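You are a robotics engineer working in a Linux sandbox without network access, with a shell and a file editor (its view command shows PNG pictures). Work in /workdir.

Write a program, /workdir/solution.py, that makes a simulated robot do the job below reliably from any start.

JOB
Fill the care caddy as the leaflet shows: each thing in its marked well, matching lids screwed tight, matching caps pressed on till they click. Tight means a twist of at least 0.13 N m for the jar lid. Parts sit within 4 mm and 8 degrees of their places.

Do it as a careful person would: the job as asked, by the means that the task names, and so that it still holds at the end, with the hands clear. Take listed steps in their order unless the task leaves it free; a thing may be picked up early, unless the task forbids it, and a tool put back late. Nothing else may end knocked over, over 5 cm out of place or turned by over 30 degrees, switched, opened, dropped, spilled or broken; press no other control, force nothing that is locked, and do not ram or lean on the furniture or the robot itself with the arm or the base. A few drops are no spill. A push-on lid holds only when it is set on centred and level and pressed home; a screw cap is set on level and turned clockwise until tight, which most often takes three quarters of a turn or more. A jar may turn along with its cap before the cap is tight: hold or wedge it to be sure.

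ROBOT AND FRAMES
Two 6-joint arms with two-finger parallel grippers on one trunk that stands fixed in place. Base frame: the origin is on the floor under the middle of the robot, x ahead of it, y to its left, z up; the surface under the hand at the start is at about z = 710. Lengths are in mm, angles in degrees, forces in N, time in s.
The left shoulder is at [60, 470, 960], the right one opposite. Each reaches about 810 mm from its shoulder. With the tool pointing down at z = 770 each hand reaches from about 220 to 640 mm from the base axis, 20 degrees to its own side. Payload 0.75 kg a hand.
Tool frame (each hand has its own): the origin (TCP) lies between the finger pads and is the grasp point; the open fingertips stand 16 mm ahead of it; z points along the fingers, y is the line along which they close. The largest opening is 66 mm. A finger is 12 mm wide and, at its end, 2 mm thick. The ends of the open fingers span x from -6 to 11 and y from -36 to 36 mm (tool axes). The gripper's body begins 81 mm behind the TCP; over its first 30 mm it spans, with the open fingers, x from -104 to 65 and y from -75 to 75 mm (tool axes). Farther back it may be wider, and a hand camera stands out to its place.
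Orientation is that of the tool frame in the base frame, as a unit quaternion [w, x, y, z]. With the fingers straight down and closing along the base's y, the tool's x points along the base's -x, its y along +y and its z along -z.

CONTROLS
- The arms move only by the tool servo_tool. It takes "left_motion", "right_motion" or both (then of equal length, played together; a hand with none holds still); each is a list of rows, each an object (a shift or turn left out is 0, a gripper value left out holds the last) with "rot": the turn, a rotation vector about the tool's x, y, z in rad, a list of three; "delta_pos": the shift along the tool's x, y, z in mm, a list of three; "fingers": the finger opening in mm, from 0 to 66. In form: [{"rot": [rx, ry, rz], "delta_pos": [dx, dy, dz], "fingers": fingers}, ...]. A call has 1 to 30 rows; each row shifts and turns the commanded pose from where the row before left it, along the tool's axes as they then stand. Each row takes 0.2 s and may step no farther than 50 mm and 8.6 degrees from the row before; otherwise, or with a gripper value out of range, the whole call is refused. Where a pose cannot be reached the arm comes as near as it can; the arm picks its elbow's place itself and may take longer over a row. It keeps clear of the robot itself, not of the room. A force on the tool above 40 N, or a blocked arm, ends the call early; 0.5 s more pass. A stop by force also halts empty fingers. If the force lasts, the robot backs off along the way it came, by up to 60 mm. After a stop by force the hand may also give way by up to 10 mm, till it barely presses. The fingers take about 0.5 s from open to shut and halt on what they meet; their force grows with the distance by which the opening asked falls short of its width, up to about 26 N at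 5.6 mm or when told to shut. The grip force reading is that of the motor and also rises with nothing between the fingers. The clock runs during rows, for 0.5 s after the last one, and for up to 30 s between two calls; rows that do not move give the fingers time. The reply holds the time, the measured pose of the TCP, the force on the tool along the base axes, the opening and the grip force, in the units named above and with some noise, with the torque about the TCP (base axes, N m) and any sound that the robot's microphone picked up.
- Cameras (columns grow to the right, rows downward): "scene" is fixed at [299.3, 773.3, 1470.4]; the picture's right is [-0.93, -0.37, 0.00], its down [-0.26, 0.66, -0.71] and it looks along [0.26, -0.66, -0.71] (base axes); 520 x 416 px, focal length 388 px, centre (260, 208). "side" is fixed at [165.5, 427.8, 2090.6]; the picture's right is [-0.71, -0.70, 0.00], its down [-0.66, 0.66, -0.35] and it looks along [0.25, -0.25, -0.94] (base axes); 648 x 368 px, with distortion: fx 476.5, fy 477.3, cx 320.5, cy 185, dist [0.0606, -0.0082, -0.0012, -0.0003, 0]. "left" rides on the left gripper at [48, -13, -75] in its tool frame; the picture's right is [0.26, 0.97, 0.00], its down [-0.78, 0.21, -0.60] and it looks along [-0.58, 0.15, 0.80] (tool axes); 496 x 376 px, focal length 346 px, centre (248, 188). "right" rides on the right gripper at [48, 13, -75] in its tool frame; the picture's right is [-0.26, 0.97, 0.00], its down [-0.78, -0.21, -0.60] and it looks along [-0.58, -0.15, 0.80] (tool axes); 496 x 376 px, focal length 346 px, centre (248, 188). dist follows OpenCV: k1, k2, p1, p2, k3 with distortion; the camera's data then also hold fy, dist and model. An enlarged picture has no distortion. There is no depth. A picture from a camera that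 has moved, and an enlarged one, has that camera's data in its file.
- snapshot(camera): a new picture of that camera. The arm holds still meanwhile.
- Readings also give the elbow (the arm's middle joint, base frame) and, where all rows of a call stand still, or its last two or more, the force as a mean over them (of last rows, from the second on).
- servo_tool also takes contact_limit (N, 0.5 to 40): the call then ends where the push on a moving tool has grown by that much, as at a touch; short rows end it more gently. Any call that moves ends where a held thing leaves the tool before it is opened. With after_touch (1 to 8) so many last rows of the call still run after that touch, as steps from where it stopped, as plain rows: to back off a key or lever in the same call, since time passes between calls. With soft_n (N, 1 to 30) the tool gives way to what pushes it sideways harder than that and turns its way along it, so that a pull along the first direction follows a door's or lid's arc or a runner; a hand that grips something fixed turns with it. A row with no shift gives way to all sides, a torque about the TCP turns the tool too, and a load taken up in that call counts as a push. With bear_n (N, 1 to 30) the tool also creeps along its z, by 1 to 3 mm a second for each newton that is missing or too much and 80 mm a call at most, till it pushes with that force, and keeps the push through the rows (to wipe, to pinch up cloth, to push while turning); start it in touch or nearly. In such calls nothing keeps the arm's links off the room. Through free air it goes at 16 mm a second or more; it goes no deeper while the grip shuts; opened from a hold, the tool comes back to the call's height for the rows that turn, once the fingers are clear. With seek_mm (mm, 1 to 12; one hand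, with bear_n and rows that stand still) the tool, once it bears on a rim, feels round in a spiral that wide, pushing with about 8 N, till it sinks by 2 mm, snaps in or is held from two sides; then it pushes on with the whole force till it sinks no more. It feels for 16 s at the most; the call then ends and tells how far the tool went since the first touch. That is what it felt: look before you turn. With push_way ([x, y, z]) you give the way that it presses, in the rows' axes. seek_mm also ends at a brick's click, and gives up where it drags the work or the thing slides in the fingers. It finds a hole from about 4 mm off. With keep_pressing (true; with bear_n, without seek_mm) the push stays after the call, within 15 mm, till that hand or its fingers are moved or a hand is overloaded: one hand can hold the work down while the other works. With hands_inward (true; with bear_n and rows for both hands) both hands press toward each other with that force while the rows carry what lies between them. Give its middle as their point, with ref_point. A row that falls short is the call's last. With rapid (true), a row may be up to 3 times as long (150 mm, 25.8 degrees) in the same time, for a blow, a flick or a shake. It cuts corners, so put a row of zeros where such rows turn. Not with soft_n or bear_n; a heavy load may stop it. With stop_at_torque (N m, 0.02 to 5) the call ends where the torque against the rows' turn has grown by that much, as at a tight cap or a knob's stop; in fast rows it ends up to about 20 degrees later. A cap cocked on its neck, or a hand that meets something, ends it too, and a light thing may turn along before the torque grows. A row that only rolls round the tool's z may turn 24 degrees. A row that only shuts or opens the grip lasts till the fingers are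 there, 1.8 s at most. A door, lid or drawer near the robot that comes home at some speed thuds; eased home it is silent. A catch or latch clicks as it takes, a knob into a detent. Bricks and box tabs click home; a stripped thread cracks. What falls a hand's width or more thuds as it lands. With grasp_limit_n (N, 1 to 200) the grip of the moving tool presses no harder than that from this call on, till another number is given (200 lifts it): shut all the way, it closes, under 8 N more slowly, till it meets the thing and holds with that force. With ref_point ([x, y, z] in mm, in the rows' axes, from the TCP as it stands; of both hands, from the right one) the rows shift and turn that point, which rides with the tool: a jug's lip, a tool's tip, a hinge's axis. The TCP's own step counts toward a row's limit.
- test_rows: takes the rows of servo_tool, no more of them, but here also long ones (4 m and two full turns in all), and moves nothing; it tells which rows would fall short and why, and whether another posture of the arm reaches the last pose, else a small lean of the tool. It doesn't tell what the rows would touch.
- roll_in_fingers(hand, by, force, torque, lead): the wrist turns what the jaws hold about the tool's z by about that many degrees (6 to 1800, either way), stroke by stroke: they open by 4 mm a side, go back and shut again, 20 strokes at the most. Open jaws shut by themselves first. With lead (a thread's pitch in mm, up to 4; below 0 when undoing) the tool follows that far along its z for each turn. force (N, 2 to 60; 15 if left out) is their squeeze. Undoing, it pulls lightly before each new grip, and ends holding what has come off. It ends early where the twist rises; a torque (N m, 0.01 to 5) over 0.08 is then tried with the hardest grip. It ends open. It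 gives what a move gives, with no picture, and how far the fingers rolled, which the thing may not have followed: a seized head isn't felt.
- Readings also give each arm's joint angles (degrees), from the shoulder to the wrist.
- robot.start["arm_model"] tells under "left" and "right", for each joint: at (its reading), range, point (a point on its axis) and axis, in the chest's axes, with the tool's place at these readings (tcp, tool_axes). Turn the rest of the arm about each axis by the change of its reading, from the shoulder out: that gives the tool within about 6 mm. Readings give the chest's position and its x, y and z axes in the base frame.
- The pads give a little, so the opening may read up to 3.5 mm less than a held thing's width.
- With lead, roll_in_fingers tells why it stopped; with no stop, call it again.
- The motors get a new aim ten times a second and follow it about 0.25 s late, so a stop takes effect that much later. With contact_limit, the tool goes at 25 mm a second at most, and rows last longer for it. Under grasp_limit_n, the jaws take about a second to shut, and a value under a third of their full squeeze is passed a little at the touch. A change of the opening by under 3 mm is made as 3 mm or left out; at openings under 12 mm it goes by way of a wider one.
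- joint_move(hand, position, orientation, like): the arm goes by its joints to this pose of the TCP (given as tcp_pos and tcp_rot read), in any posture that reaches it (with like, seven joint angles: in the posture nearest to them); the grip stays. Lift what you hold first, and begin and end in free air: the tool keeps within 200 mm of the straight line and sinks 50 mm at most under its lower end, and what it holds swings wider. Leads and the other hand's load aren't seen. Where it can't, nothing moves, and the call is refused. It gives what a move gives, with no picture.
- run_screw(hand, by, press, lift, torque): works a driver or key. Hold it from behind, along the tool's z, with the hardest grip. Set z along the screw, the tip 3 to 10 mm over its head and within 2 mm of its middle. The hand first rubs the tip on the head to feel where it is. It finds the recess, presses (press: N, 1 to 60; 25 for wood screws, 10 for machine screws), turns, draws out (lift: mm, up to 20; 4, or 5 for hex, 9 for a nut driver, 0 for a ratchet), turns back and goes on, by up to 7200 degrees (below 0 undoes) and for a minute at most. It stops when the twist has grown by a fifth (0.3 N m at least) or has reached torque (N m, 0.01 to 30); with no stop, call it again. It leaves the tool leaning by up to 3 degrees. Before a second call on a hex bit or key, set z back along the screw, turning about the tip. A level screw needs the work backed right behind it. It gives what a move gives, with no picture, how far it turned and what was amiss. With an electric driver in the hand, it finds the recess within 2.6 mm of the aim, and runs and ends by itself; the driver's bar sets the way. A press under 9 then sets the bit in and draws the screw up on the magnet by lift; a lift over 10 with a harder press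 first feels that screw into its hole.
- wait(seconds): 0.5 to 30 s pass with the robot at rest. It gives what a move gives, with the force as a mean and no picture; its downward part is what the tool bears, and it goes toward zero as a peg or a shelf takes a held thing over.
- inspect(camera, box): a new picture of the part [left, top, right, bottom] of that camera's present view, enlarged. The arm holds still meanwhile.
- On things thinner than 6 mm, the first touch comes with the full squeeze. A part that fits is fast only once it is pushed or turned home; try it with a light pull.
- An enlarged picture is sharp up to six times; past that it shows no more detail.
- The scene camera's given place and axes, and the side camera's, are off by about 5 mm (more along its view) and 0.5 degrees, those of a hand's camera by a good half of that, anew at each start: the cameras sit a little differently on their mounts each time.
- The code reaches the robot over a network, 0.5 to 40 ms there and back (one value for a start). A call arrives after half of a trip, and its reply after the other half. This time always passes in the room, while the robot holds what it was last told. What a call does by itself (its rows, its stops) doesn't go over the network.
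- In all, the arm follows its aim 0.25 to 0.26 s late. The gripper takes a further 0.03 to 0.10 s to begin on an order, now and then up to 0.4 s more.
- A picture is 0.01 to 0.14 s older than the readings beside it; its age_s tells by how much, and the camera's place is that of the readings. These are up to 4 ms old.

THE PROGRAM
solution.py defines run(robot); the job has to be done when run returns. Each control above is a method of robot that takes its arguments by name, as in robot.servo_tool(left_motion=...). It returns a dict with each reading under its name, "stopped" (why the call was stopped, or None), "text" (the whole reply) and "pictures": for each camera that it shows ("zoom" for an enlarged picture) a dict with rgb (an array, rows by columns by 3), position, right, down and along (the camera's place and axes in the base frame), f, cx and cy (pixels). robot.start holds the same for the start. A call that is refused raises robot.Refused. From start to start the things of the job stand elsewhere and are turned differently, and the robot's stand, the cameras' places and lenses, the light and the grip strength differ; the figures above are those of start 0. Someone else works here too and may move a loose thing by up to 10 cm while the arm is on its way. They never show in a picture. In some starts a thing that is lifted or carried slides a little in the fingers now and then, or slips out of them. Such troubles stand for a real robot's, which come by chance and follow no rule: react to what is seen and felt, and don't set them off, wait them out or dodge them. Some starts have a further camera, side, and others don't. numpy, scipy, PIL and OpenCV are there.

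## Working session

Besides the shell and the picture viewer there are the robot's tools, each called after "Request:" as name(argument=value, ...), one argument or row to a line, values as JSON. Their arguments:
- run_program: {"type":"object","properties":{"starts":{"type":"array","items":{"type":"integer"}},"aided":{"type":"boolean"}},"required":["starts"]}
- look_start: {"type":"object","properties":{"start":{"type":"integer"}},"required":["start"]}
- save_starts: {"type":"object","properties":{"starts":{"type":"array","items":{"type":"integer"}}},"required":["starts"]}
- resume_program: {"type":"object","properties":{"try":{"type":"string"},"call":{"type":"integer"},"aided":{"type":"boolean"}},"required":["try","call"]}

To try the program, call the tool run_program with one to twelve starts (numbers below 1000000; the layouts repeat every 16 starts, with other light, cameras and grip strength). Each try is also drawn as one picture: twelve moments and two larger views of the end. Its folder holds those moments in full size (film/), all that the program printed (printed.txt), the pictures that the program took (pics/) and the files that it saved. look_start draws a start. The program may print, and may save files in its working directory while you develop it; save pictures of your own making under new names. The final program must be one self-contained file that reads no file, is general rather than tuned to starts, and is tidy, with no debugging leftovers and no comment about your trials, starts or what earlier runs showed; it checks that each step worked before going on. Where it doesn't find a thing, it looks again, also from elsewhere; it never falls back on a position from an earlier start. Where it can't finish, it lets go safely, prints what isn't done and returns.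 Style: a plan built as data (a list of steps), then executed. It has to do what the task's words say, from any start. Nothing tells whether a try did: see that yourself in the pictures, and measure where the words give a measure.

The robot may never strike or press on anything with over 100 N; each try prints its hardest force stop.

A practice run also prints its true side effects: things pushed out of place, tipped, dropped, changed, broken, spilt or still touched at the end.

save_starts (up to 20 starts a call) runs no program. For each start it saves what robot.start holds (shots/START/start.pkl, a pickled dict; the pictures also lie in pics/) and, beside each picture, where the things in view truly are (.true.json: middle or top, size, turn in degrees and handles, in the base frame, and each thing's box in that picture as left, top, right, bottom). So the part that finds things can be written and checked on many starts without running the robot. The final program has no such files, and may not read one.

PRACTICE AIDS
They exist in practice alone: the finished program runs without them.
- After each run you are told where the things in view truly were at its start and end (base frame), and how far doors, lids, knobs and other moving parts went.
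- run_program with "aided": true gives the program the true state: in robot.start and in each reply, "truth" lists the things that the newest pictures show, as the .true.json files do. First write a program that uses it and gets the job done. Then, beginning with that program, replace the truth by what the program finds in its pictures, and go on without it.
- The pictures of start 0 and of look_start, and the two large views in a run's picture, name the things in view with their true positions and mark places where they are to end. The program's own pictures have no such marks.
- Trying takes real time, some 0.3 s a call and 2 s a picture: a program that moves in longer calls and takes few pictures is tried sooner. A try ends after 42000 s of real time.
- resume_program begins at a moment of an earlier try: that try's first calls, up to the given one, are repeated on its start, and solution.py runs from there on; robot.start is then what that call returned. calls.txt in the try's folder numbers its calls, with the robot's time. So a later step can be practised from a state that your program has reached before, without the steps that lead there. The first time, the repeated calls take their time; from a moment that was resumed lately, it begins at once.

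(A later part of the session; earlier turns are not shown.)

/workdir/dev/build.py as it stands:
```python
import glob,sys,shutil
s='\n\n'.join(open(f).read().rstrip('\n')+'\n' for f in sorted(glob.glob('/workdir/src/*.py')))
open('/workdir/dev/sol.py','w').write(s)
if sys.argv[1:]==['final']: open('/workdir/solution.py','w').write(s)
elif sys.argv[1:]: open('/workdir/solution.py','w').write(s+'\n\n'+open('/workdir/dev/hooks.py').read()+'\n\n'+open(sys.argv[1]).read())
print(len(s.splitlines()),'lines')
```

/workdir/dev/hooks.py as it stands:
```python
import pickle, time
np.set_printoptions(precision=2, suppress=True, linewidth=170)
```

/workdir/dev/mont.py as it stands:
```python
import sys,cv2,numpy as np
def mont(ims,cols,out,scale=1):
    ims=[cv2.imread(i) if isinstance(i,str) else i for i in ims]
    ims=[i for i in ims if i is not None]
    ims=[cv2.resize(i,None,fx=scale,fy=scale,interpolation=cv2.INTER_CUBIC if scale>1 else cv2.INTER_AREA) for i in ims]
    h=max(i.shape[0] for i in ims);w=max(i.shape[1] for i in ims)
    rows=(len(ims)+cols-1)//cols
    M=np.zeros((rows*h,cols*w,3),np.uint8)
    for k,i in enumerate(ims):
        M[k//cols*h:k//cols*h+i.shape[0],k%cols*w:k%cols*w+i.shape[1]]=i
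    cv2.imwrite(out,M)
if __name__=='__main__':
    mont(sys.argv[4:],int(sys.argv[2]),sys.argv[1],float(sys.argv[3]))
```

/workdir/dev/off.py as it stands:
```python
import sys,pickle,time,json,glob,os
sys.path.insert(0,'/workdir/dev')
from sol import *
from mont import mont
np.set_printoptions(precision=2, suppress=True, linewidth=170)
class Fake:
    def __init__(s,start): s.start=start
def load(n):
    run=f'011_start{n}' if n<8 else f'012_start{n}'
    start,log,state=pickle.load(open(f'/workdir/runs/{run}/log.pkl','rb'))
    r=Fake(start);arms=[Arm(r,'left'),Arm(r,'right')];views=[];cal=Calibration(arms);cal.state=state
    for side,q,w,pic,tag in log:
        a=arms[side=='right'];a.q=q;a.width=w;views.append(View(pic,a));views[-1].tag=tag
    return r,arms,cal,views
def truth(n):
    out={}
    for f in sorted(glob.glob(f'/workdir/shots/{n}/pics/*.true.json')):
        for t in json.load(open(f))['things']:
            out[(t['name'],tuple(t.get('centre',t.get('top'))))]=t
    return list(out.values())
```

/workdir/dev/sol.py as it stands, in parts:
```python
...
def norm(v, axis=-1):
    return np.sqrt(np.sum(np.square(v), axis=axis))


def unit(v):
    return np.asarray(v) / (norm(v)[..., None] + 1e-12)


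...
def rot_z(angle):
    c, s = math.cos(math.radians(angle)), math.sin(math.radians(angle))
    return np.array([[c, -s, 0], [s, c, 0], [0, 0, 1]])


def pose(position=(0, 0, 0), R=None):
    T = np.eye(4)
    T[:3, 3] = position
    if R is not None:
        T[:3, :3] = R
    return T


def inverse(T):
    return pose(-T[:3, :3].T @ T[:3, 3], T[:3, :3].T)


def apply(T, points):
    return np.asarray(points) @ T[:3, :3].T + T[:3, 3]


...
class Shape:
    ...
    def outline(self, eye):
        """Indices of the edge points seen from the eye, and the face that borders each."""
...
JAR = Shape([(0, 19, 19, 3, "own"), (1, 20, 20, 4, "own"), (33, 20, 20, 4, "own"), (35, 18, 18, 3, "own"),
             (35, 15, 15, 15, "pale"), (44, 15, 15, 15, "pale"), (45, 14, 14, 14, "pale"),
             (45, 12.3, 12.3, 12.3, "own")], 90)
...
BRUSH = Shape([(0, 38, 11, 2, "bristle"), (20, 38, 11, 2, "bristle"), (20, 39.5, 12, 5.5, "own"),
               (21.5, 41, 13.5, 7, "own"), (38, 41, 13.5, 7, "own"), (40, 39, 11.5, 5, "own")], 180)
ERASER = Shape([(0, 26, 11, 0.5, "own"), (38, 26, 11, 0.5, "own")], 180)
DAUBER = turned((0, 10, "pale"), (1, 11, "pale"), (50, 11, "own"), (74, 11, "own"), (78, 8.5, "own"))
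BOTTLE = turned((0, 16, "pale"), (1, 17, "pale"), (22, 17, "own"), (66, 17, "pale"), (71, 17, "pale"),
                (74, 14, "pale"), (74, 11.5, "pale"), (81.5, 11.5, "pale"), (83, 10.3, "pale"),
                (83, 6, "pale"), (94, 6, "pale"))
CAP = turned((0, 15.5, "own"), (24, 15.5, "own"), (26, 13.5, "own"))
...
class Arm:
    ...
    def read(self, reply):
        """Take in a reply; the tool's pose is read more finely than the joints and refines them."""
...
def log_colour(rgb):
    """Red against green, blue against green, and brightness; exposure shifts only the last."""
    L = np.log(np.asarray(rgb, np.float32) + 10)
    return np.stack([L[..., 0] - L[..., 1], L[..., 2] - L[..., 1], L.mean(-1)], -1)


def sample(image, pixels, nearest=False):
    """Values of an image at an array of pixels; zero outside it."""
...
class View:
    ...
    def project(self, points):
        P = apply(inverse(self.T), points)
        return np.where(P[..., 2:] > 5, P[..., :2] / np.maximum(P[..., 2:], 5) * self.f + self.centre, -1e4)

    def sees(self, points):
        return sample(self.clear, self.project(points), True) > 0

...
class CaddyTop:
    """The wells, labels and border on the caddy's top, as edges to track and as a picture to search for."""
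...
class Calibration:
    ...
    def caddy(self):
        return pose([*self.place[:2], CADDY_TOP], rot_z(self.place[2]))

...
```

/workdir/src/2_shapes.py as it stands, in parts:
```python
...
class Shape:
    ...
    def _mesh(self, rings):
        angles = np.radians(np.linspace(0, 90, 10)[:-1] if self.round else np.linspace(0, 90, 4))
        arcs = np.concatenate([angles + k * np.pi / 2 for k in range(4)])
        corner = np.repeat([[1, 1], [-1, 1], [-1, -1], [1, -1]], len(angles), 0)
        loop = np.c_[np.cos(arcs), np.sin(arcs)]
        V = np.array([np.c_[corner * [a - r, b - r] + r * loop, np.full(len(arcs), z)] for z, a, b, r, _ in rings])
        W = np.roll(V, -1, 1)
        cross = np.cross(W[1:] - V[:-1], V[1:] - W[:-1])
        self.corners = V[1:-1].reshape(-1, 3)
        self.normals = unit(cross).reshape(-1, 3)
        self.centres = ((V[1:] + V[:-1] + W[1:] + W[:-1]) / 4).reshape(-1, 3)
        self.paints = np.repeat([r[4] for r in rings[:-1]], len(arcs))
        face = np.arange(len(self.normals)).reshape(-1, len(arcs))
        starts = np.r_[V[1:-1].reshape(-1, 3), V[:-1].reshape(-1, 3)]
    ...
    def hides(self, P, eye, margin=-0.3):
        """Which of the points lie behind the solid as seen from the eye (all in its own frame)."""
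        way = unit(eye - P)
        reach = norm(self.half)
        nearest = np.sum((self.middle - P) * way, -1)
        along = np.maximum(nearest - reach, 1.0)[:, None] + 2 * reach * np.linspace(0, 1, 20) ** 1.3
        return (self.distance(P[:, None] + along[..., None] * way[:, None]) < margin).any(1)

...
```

View /workdir/v/a.png

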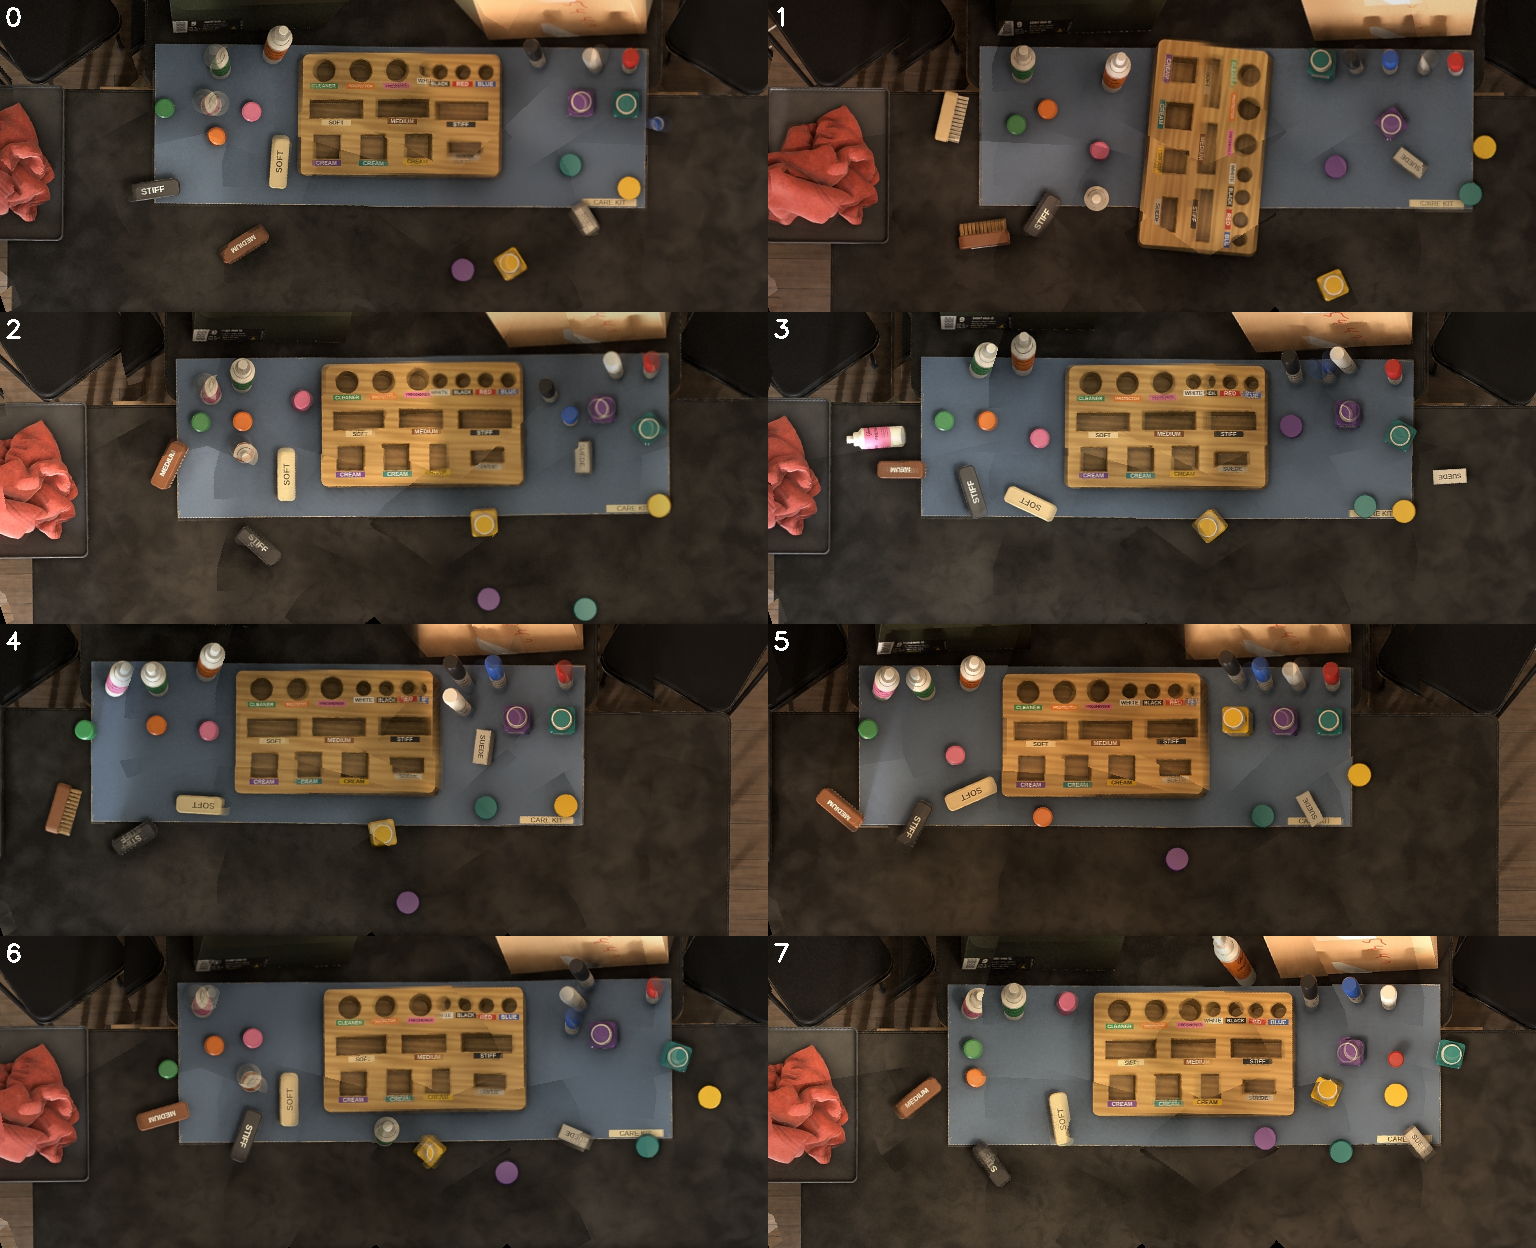

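View /workdir/v/b.png

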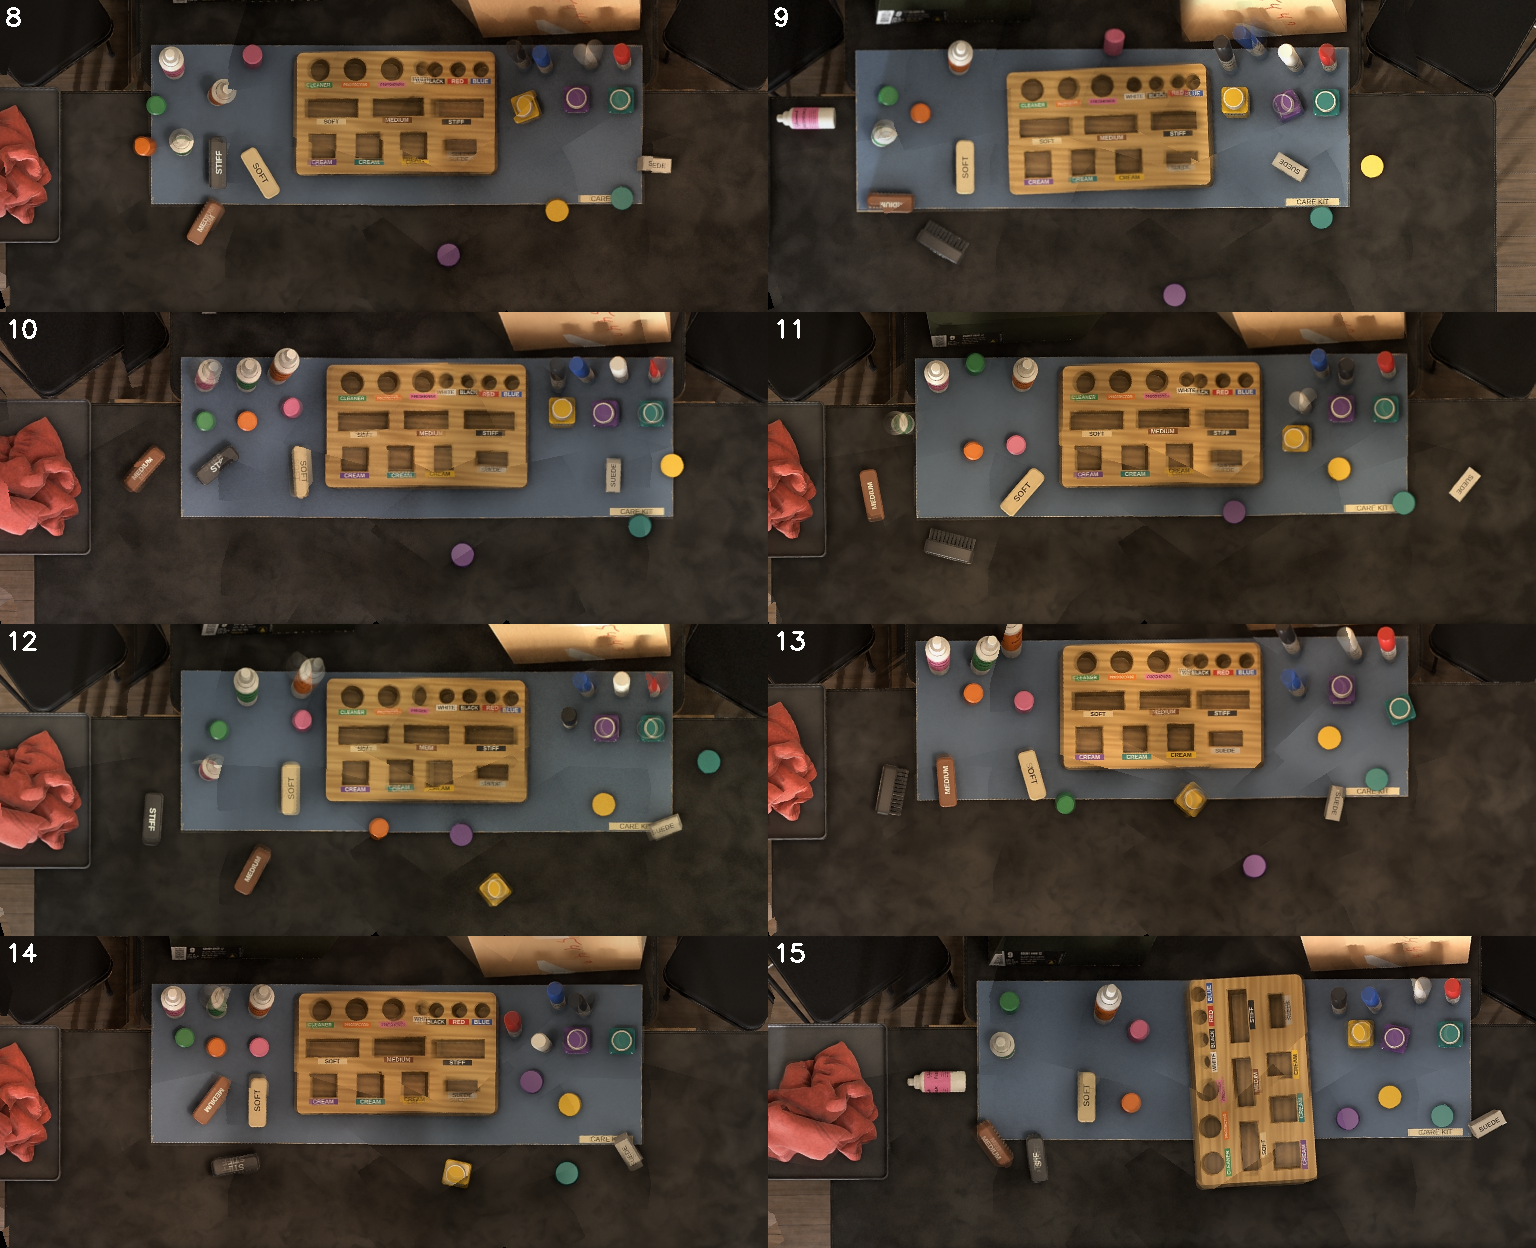

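```bash
cd /workdir/dev && cat > t11.py <<'EOF'
from off import *
# wood and label colours per camera
top=CaddyTop()
g=np.array([(u,v,0) for u in np.arange(-160,161,4.) for v in (-90,-88,-22,-20,32,34,94)])
for n in range(16):
    r,arms,cal,views=load(n);out=[]
    for a in arms:
        W=[];M=[];Tb=[]
        for v in views:
            if v.arm is not a: continue
            P=apply(cal.caddy,g);ok=v.sees(P)
            if ok.sum()>100: W.append(np.median(log_colour(sample(v.rgb,v.project(P[ok]))),0))
            if v.tag=='survey':
                P=np.array([(x,y,710) for x in range(220,340,10) for y in range(-300,300,10)],float);ok=v.sees(P)
                if ok.sum()>100: Tb.append(np.median(log_colour(sample(v.rgb,v.project(P[ok]))),0))
        W=np.array(W);Tb=np.array(Tb)
        v=[v for v in views if v.arm is a][1];G=cv2.cvtColor(v.rgb,cv2.COLOR_RGB2GRAY).astype(np.float32)
        noise=np.median(np.abs(G-cv2.blur(G,(3,3))))
        out.append(f'wood {np.median(W,0)} sd {W.std(0)} table {np.median(Tb,0)} sd{Tb.std(0)[2]:.2f} n{noise:.1f}')
    print(n,' | '.join(out))
EOF
python3 t11.py
```

```text
0 wood [ 0.28 -0.57  4.85] sd [0.01 0.01 0.1 ] table [ 0.12 -0.18  3.85] sd0.08 n1.3 | wood [ 0.33 -0.58  4.84] sd [0.01 0.01 0.08] table [ 0.17 -0.18  3.84] sd0.09 n0.7
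1 wood [ 0.37 -0.6   4.81] sd [0.01 0.01 0.09] table [ 0.22 -0.22  3.74] sd0.10 n0.9 | wood [ 0.32 -0.58  4.77] sd [0.01 0.01 0.07] table [ 0.17 -0.21  3.68] sd0.14 n1.1
2 wood [ 0.3  -0.57  5.07] sd [0.02 0.01 0.09] table [ 0.14 -0.19  4.01] sd0.11 n1.2 | wood [ 0.28 -0.58  4.76] sd [0.01 0.01 0.08] table [ 0.12 -0.18  3.79] sd0.11 n1.0
3 wood [ 0.26 -0.54  5.  ] sd [0.01 0.01 0.09] table [ 0.09 -0.15  3.97] sd0.09 n1.1 | wood [ 0.29 -0.57  4.82] sd [0.01 0.01 0.09] table [ 0.11 -0.17  3.88] sd0.10 n1.0
4 wood [ 0.27 -0.56  4.74] sd [0.01 0.01 0.11] table [ 0.1  -0.17  3.8 ] sd0.09 n1.1 | wood [ 0.33 -0.6   4.88] sd [0.01 0.01 0.07] table [ 0.16 -0.2   3.88] sd0.10 n0.8
5 wood [ 0.38 -0.66  4.76] sd [0.01 0.01 0.09] table [ 0.21 -0.28  3.77] sd0.05 n1.0 | wood [ 0.34 -0.63  4.74] sd [0.01 0.   0.08] table [ 0.17 -0.22  3.8 ] sd0.11 n1.1
6 wood [ 0.28 -0.56  4.86] sd [0.01 0.01 0.11] table [ 0.13 -0.18  3.74] sd0.09 n0.7 | wood [ 0.27 -0.54  4.8 ] sd [0.01 0.01 0.08] table [ 0.1  -0.15  3.79] sd0.04 n0.8
7 wood [ 0.31 -0.62  4.98] sd [0.01 0.02 0.1 ] table [ 0.15 -0.23  4.05] sd0.16 n1.4 | wood [ 0.33 -0.62  4.98] sd [0.01 0.01 0.08] table [ 0.17 -0.22  4.04] sd0.04 n0.9
8 wood [ 0.29 -0.56  4.87] sd [0.01 0.01 0.1 ] table [ 0.13 -0.17  3.86] sd0.07 n0.8 | wood [ 0.35 -0.6   4.76] sd [0.01 0.01 0.09] table [ 0.18 -0.2   3.82] sd0.09 n1.3
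9 wood [ 0.28 -0.55  4.94] sd [0.01 0.02 0.09] table [ 0.13 -0.17  3.91] sd0.05 n1.0 | wood [ 0.27 -0.56  5.01] sd [0.   0.   0.05] table [ 0.11 -0.17  4.09] sd0.09 n1.2
10 wood [ 0.31 -0.53  4.91] sd [0.01 0.01 0.08] table [ 0.14 -0.14  3.95] sd0.09 n1.4 | wood [ 0.28 -0.54  4.82] sd [0.01 0.01 0.08] table [ 0.11 -0.14  3.87] sd0.09 n0.8
11 wood [ 0.32 -0.62  4.87] sd [0.01 0.01 0.09] table [ 0.16 -0.23  3.78] sd0.14 n0.8 | wood [ 0.33 -0.63  4.81] sd [0.01 0.01 0.09] table [ 0.16 -0.23  3.91] sd0.11 n0.8
12 wood [ 0.26 -0.56  4.91] sd [0.01 0.01 0.08] table [ 0.1  -0.18  3.86] sd0.10 n0.7 | wood [ 0.28 -0.6   4.81] sd [0.01 0.01 0.09] table [ 0.11 -0.22  3.8 ] sd0.05 n1.4
13 wood [ 0.32 -0.6   4.94] sd [0.02 0.02 0.09] table [ 0.17 -0.21  4.02] sd0.09 n0.9 | wood [ 0.33 -0.61  4.91] sd [0.02 0.02 0.07] table [ 0.17 -0.2   4.01] sd0.11 n0.7
14 wood [ 0.34 -0.59  4.88] sd [0.01 0.01 0.1 ] table [ 0.19 -0.21  3.85] sd0.10 n0.9 | wood [ 0.31 -0.58  4.8 ] sd [0.01 0.01 0.06] table [ 0.14 -0.18  3.86] sd0.10 n0.8
15 wood [ 0.29 -0.56  4.87] sd [0.01 0.   0.08] table [ 0.11 -0.16  3.83] sd0.14 n1.1 | wood [ 0.29 -0.52  4.87] sd [0.01 0.01 0.1 ] table [ 0.12 -0.14  3.97] sd0.16 n0.9
```

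```bash
cd /workdir/dev && cat > t12.py <<'EOF'
from off import *
n=int(sys.argv[1]);r,arms,cal,views=load(n)
tr=truth(n);c=[t for t in tr if 'caddy' in t['name']][0]
M=cal.caddy@inverse(pose([*c['centre'][:2],744],rot_z(c['yaw'])))
ims=[]
for t in sorted(tr,key=lambda t:t['name']):
    sh={'bottle':BOTTLE,'dauber':DAUBER,'brush':BRUSH,'jar':JAR,'eraser':ERASER,'cap':CAP}.get(t['name'].split()[-1])
    if sh is None or t['tilt']>2: continue
    T=M@pose(np.array(t['centre'])-sh.middle,rot_z(t['yaw']))
    vs=[v for v in views if v.sees(apply(T,sh.corners)).all()]
    vs=sorted(vs,key=lambda v:norm(v.eye-T[:3,3]))[:2]
    for v in vs:
        eye=apply(inverse(T),v.eye);seen,f,rim=sh.outline(eye);px=v.project(apply(T,sh.edge_points[seen]))
        m=v.project(apply(T,sh.middle));h=max(24,np.abs(px-m).max()+6);k=100/h
        A=np.array([[k,0,100-k*m[0]],[0,k,100-k*m[1]]]);im=cv2.warpAffine(v.rgb[...,::-1],A,(200,200),flags=cv2.INTER_CUBIC)
        for p in (px-m)*k+100: cv2.circle(im,np.int32(np.round(p)),1,(0,255,255),-1)
        ims.append(im)
mont(ims,7,'/workdir/v/a.png')
EOF
python3 t12.py 14
```

```text
(no output)
```

View /workdir/v/a.png

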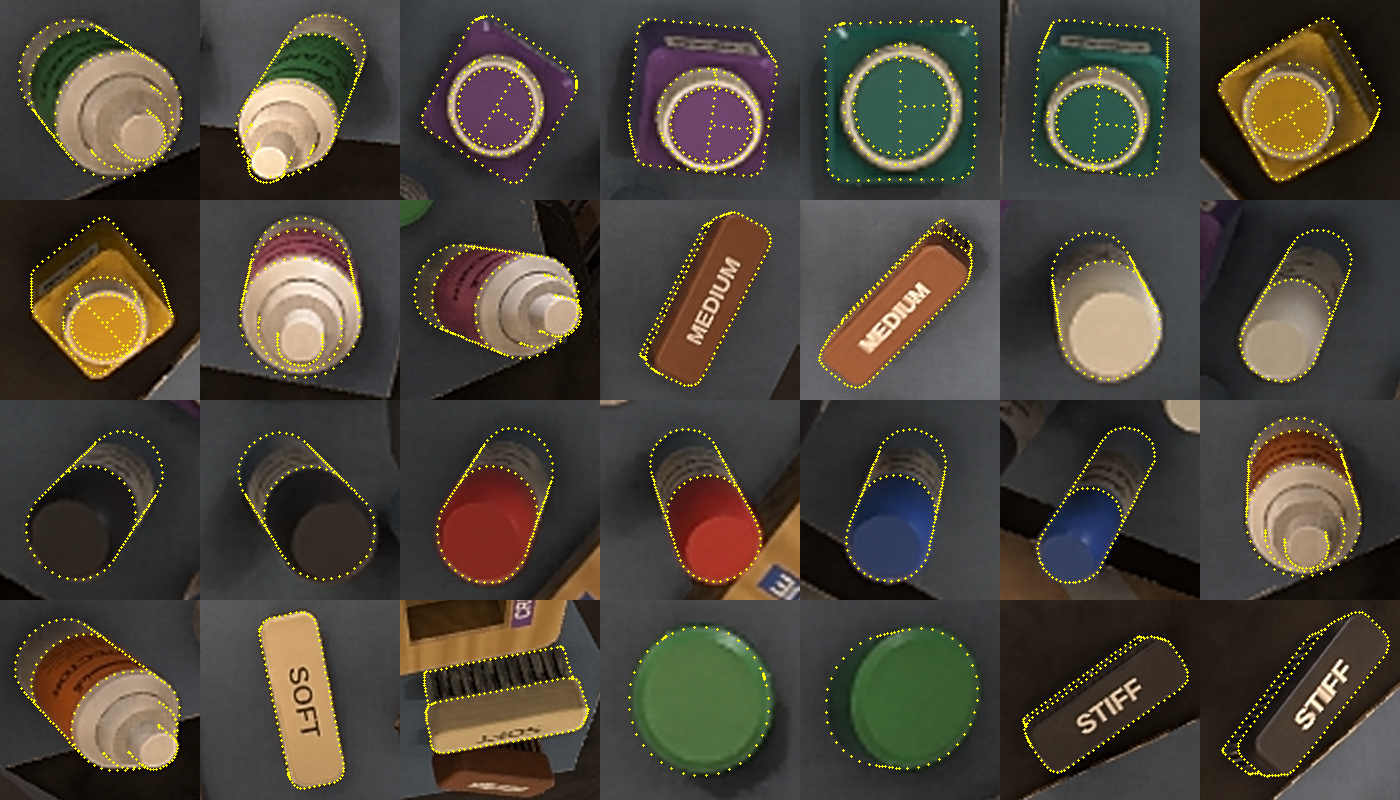

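```bash
cd /workdir && python3 - <<'EOF'
s=open('src/2_shapes.py').read()
s=s.replace("else np.linspace(0, 90, 4))","else np.linspace(0, 90, 7))")
s=s.replace("np.c_[corner * [a - r, b - r] + r * loop, np.full(len(arcs), z)] for z, a, b, r, _ in rings])","np.c_[corner * [a, b] + 0.999 * r * (loop - corner), np.full(len(arcs), z)]\n                      for z, a, b, r, _ in rings])")
open('src/2_shapes.py','w').write(s)
EOF
python3 dev/build.py; cd dev; cat > t13.py <<'EOF'
from off import *
import collections
D=collections.defaultdict(list)
for n in range(16):
  r,arms,cal,views=load(n)
  tr=truth(n);c=[t for t in tr if 'caddy' in t['name']][0]
  M=cal.caddy@inverse(pose([*c['centre'][:2],744],rot_z(c['yaw'])))
  for v in views:
    v.L=log_colour(v.rgb)
    if v.tag!='survey': continue
    mx=np.array([c['centre'][0]-14,c['centre'][1]]) if abs(c['yaw']+90)<1 else None
    if mx is not None:
        P=apply(M,np.array([(mx[0]+x,mx[1]+s*y,716) for x in range(-120,120,15) for y in range(190,400,15) for s in (-1,1)],float));ok=v.sees(P)
        if ok.sum()>60: L=sample(v.L,v.project(P[ok]));D['mat'].append(np.median(L,0)[None])
        P=apply(M,np.array([(mx[0]-x,mx[1]+y,710) for x in range(150,280,15) for y in range(-400,400,15)],float));ok=v.sees(P)
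        D['table'].append(sample(v.L,v.project(P[ok]))[::10])
  for t in tr:
    sh={'bottle':BOTTLE,'dauber':DAUBER,'brush':BRUSH,'jar':JAR,'eraser':ERASER,'cap':CAP}.get(t['name'].split()[-1])
    if sh is None or t['tilt']>2: continue
    T=M@pose(np.array(t['centre'])-sh.middle,rot_z(t['yaw']));got=collections.defaultdict(list)
    for v in views:
        if v.tag!='survey': continue
        eye=apply(inverse(T),v.eye);N=sh.normals[sh.skin_faces]
        ok=(np.sum(unit(eye-sh.skin)*N,1)>0.3)&v.sees(apply(T,sh.skin));ok[ok]=~sh.hides(sh.skin[ok],eye)
        for p in set(sh.paints):
          for nm,m in (('top',N[:,2]>.7),('side',N[:,2]<=.7)):
            k=ok&(sh.paints[sh.skin_faces]==p)&m
            if k.any(): got[p,nm].append(sample(v.L,v.project(apply(T,sh.skin[k]))))
    own=np.median(np.concatenate(got['own','top']+got['own','side']),0);name=t['name']
    if sh is JAR: name=('purple' if own[1]>.2 else 'teal' if own[0]<-.1 else 'yellow')+' jar'
    if sh is DAUBER: name=('red' if own[0]>.6 else 'blue' if own[1]>.25 else 'white' if own[2]>4.3 else 'black')+' dauber'
    for k,x in got.items(): D[name+' '+' '.join(k)].append(np.concatenate(x))
for k in sorted(D):
    X=np.concatenate(D[k]);p=np.percentile(X,[15,50,85],0)
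    print(f'{k:36s}',len(X),*[' '.join(f'{x:5.2f}' for x in p[:,j])+' |' for j in range(3)])
EOF
python3 t13.py
```

```text
736 linesTraceback (most recent call last):
  File "/workdir/dev/t13.py", line 32, in <module>
    for k,x in got.items(): D[name+' '+' '.join(k)].append(np.concatenate(x))
                                                           ~~~~~~~~~~~~~~^^^
ValueError: need at least one array to concatenate
```

```bash
cd /workdir/dev; sed -i 's/    for k,x in got.items(): D/    for k,x in [i for i in got.items() if i[1]]: D/' t13.py; python3 t13.py
```

```text
black dauber own side                3814  0.06  0.12  0.20 | -0.18 -0.08 -0.02 |  3.50  3.76  4.06 |
black dauber own top                 1253  0.12  0.17  0.23 | -0.24 -0.19 -0.15 |  3.92  4.05  4.21 |
black dauber pale side               6527 -0.04  0.08  0.15 | -0.18 -0.11  0.04 |  4.01  4.31  4.67 |
blue dauber own side                 3514 -0.40 -0.31 -0.17 |  0.38  0.50  0.57 |  4.07  4.36  4.63 |
blue dauber own top                  1224 -0.24 -0.19 -0.13 |  0.36  0.40  0.43 |  4.43  4.57  4.78 |
blue dauber pale side                5692 -0.04  0.08  0.15 | -0.18 -0.10  0.05 |  4.01  4.30  4.65 |
cleaner bottle own side              3217 -0.57 -0.47 -0.27 | -0.57 -0.50 -0.40 |  3.74  3.97  4.23 |
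cleaner bottle pale side             2879  0.05  0.10  0.14 | -0.20 -0.15 -0.10 |  4.32  4.63  5.11 |
cleaner bottle pale top              1901  0.07  0.11  0.15 | -0.21 -0.17 -0.13 |  4.82  5.09  5.33 |
freshener bottle own side            2173  0.45  0.63  0.70 |  0.03  0.12  0.17 |  4.19  4.45  4.80 |
freshener bottle pale side           1899  0.05  0.10  0.16 | -0.19 -0.14 -0.07 |  4.29  4.66  5.22 |
freshener bottle pale top            1378  0.06  0.10  0.15 | -0.22 -0.17 -0.11 |  4.87  5.16  5.40 |
mat                                  240 -0.08 -0.04  0.00 | -0.01  0.03  0.06 |  4.39  4.57  4.74 |
medium sneaker brush bristle side    784  0.22  0.29  0.40 | -0.49 -0.34 -0.25 |  3.44  3.84  4.21 |
medium sneaker brush own side        684  0.42  0.49  0.54 | -0.58 -0.47 -0.36 |  3.74  3.91  4.07 |
medium sneaker brush own top         2276  0.15  0.40  0.48 | -0.46 -0.36 -0.18 |  4.38  4.62  5.14 |
protector bottle own side            3836  0.58  0.66  0.72 | -1.00 -0.83 -0.61 |  3.85  4.10  4.37 |
protector bottle pale side           3345  0.06  0.11  0.16 | -0.20 -0.15 -0.09 |  4.27  4.57  5.19 |
protector bottle pale top            1746  0.06  0.11  0.15 | -0.21 -0.17 -0.11 |  4.85  5.15  5.38 |
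purple jar own side                  5561  0.11  0.26  0.37 |  0.02  0.33  0.45 |  3.73  3.96  4.41 |
purple jar own top                   5287  0.28  0.40  0.46 |  0.16  0.35  0.41 |  4.23  4.52  4.78 |
purple jar pale side                 743  0.11  0.14  0.19 | -0.21 -0.16 -0.06 |  4.63  4.86  5.08 |
purple jar pale top                  934  0.09  0.14  0.24 | -0.17 -0.10  0.05 |  4.77  5.08  5.32 |
red dauber own side                  2998  0.97  1.13  1.21 | -0.25 -0.16 -0.10 |  4.10  4.36  4.61 |
red dauber own top                   1025  1.01  1.07  1.11 | -0.31 -0.26 -0.22 |  4.31  4.44  4.62 |
red dauber pale side                 5062 -0.05  0.07  0.14 | -0.18 -0.08  0.05 |  4.05  4.36  4.71 |
soft sneaker brush bristle side      1363  0.07  0.12  0.20 | -0.31 -0.20 -0.11 |  3.68  4.14  4.52 |
soft sneaker brush own side          1041  0.15  0.19  0.24 | -0.41 -0.34 -0.28 |  4.47  4.65  4.79 |
soft sneaker brush own top           4499  0.13  0.17  0.23 | -0.45 -0.35 -0.29 |  4.75  5.13  5.32 |
spray cap own side                   3501 -0.59 -0.49 -0.31 | -0.52 -0.40 -0.24 |  3.60  3.85  4.19 |
spray cap own top                    6489 -0.53 -0.46 -0.33 | -0.59 -0.53 -0.43 |  4.31  4.53  4.76 |
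stiff sneaker brush bristle side     700  0.04  0.09  0.15 | -0.17 -0.10 -0.03 |  3.09  3.51  3.88 |
stiff sneaker brush own side         623  0.05  0.08  0.15 | -0.17 -0.09 -0.03 |  3.33  3.56  3.73 |
stiff sneaker brush own top          2460  0.06  0.11  0.17 | -0.22 -0.14 -0.10 |  4.05  4.33  5.10 |
suede eraser own side                3250  0.06  0.11  0.15 | -0.23 -0.16 -0.12 |  4.24  4.45  4.65 |
suede eraser own top                 3366  0.09  0.12  0.16 | -0.27 -0.21 -0.17 |  4.72  5.04  5.27 |
table                                2790  0.10  0.15  0.18 | -0.24 -0.19 -0.15 |  3.67  3.86  4.06 |
teal jar own side                    3811 -0.77 -0.54 -0.02 | -0.13 -0.06 -0.00 |  3.61  3.84  4.43 |
teal jar own top                     5002 -0.61 -0.51 -0.19 | -0.19 -0.15 -0.10 |  4.17  4.44  4.72 |
teal jar pale side                   644 -0.01  0.09  0.14 | -0.22 -0.18 -0.14 |  4.63  4.84  5.05 |
teal jar pale top                    888 -0.14  0.04  0.11 | -0.22 -0.17 -0.13 |  4.69  5.06  5.28 |
white dauber own side                3093  0.02  0.07  0.13 | -0.18 -0.11 -0.05 |  4.91  5.25  5.47 |
white dauber own top                 1057  0.06  0.11  0.15 | -0.21 -0.18 -0.14 |  5.20  5.32  5.48 |
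white dauber pale side               5343 -0.06  0.07  0.14 | -0.17 -0.09  0.06 |  4.03  4.32  4.65 |
yellow jar own side                  3373  0.17  0.27  0.32 | -1.10 -0.76 -0.30 |  3.84  4.10  4.39 |
yellow jar own top                   3326  0.24  0.29  0.34 | -1.32 -1.12 -0.72 |  4.47  4.72  4.93 |
yellow jar pale side                 512  0.14  0.18  0.24 | -0.50 -0.29 -0.22 |  4.60  4.82  5.00 |
yellow jar pale top                  580  0.12  0.18  0.24 | -0.55 -0.31 -0.23 |  4.87  5.08  5.28 |
```

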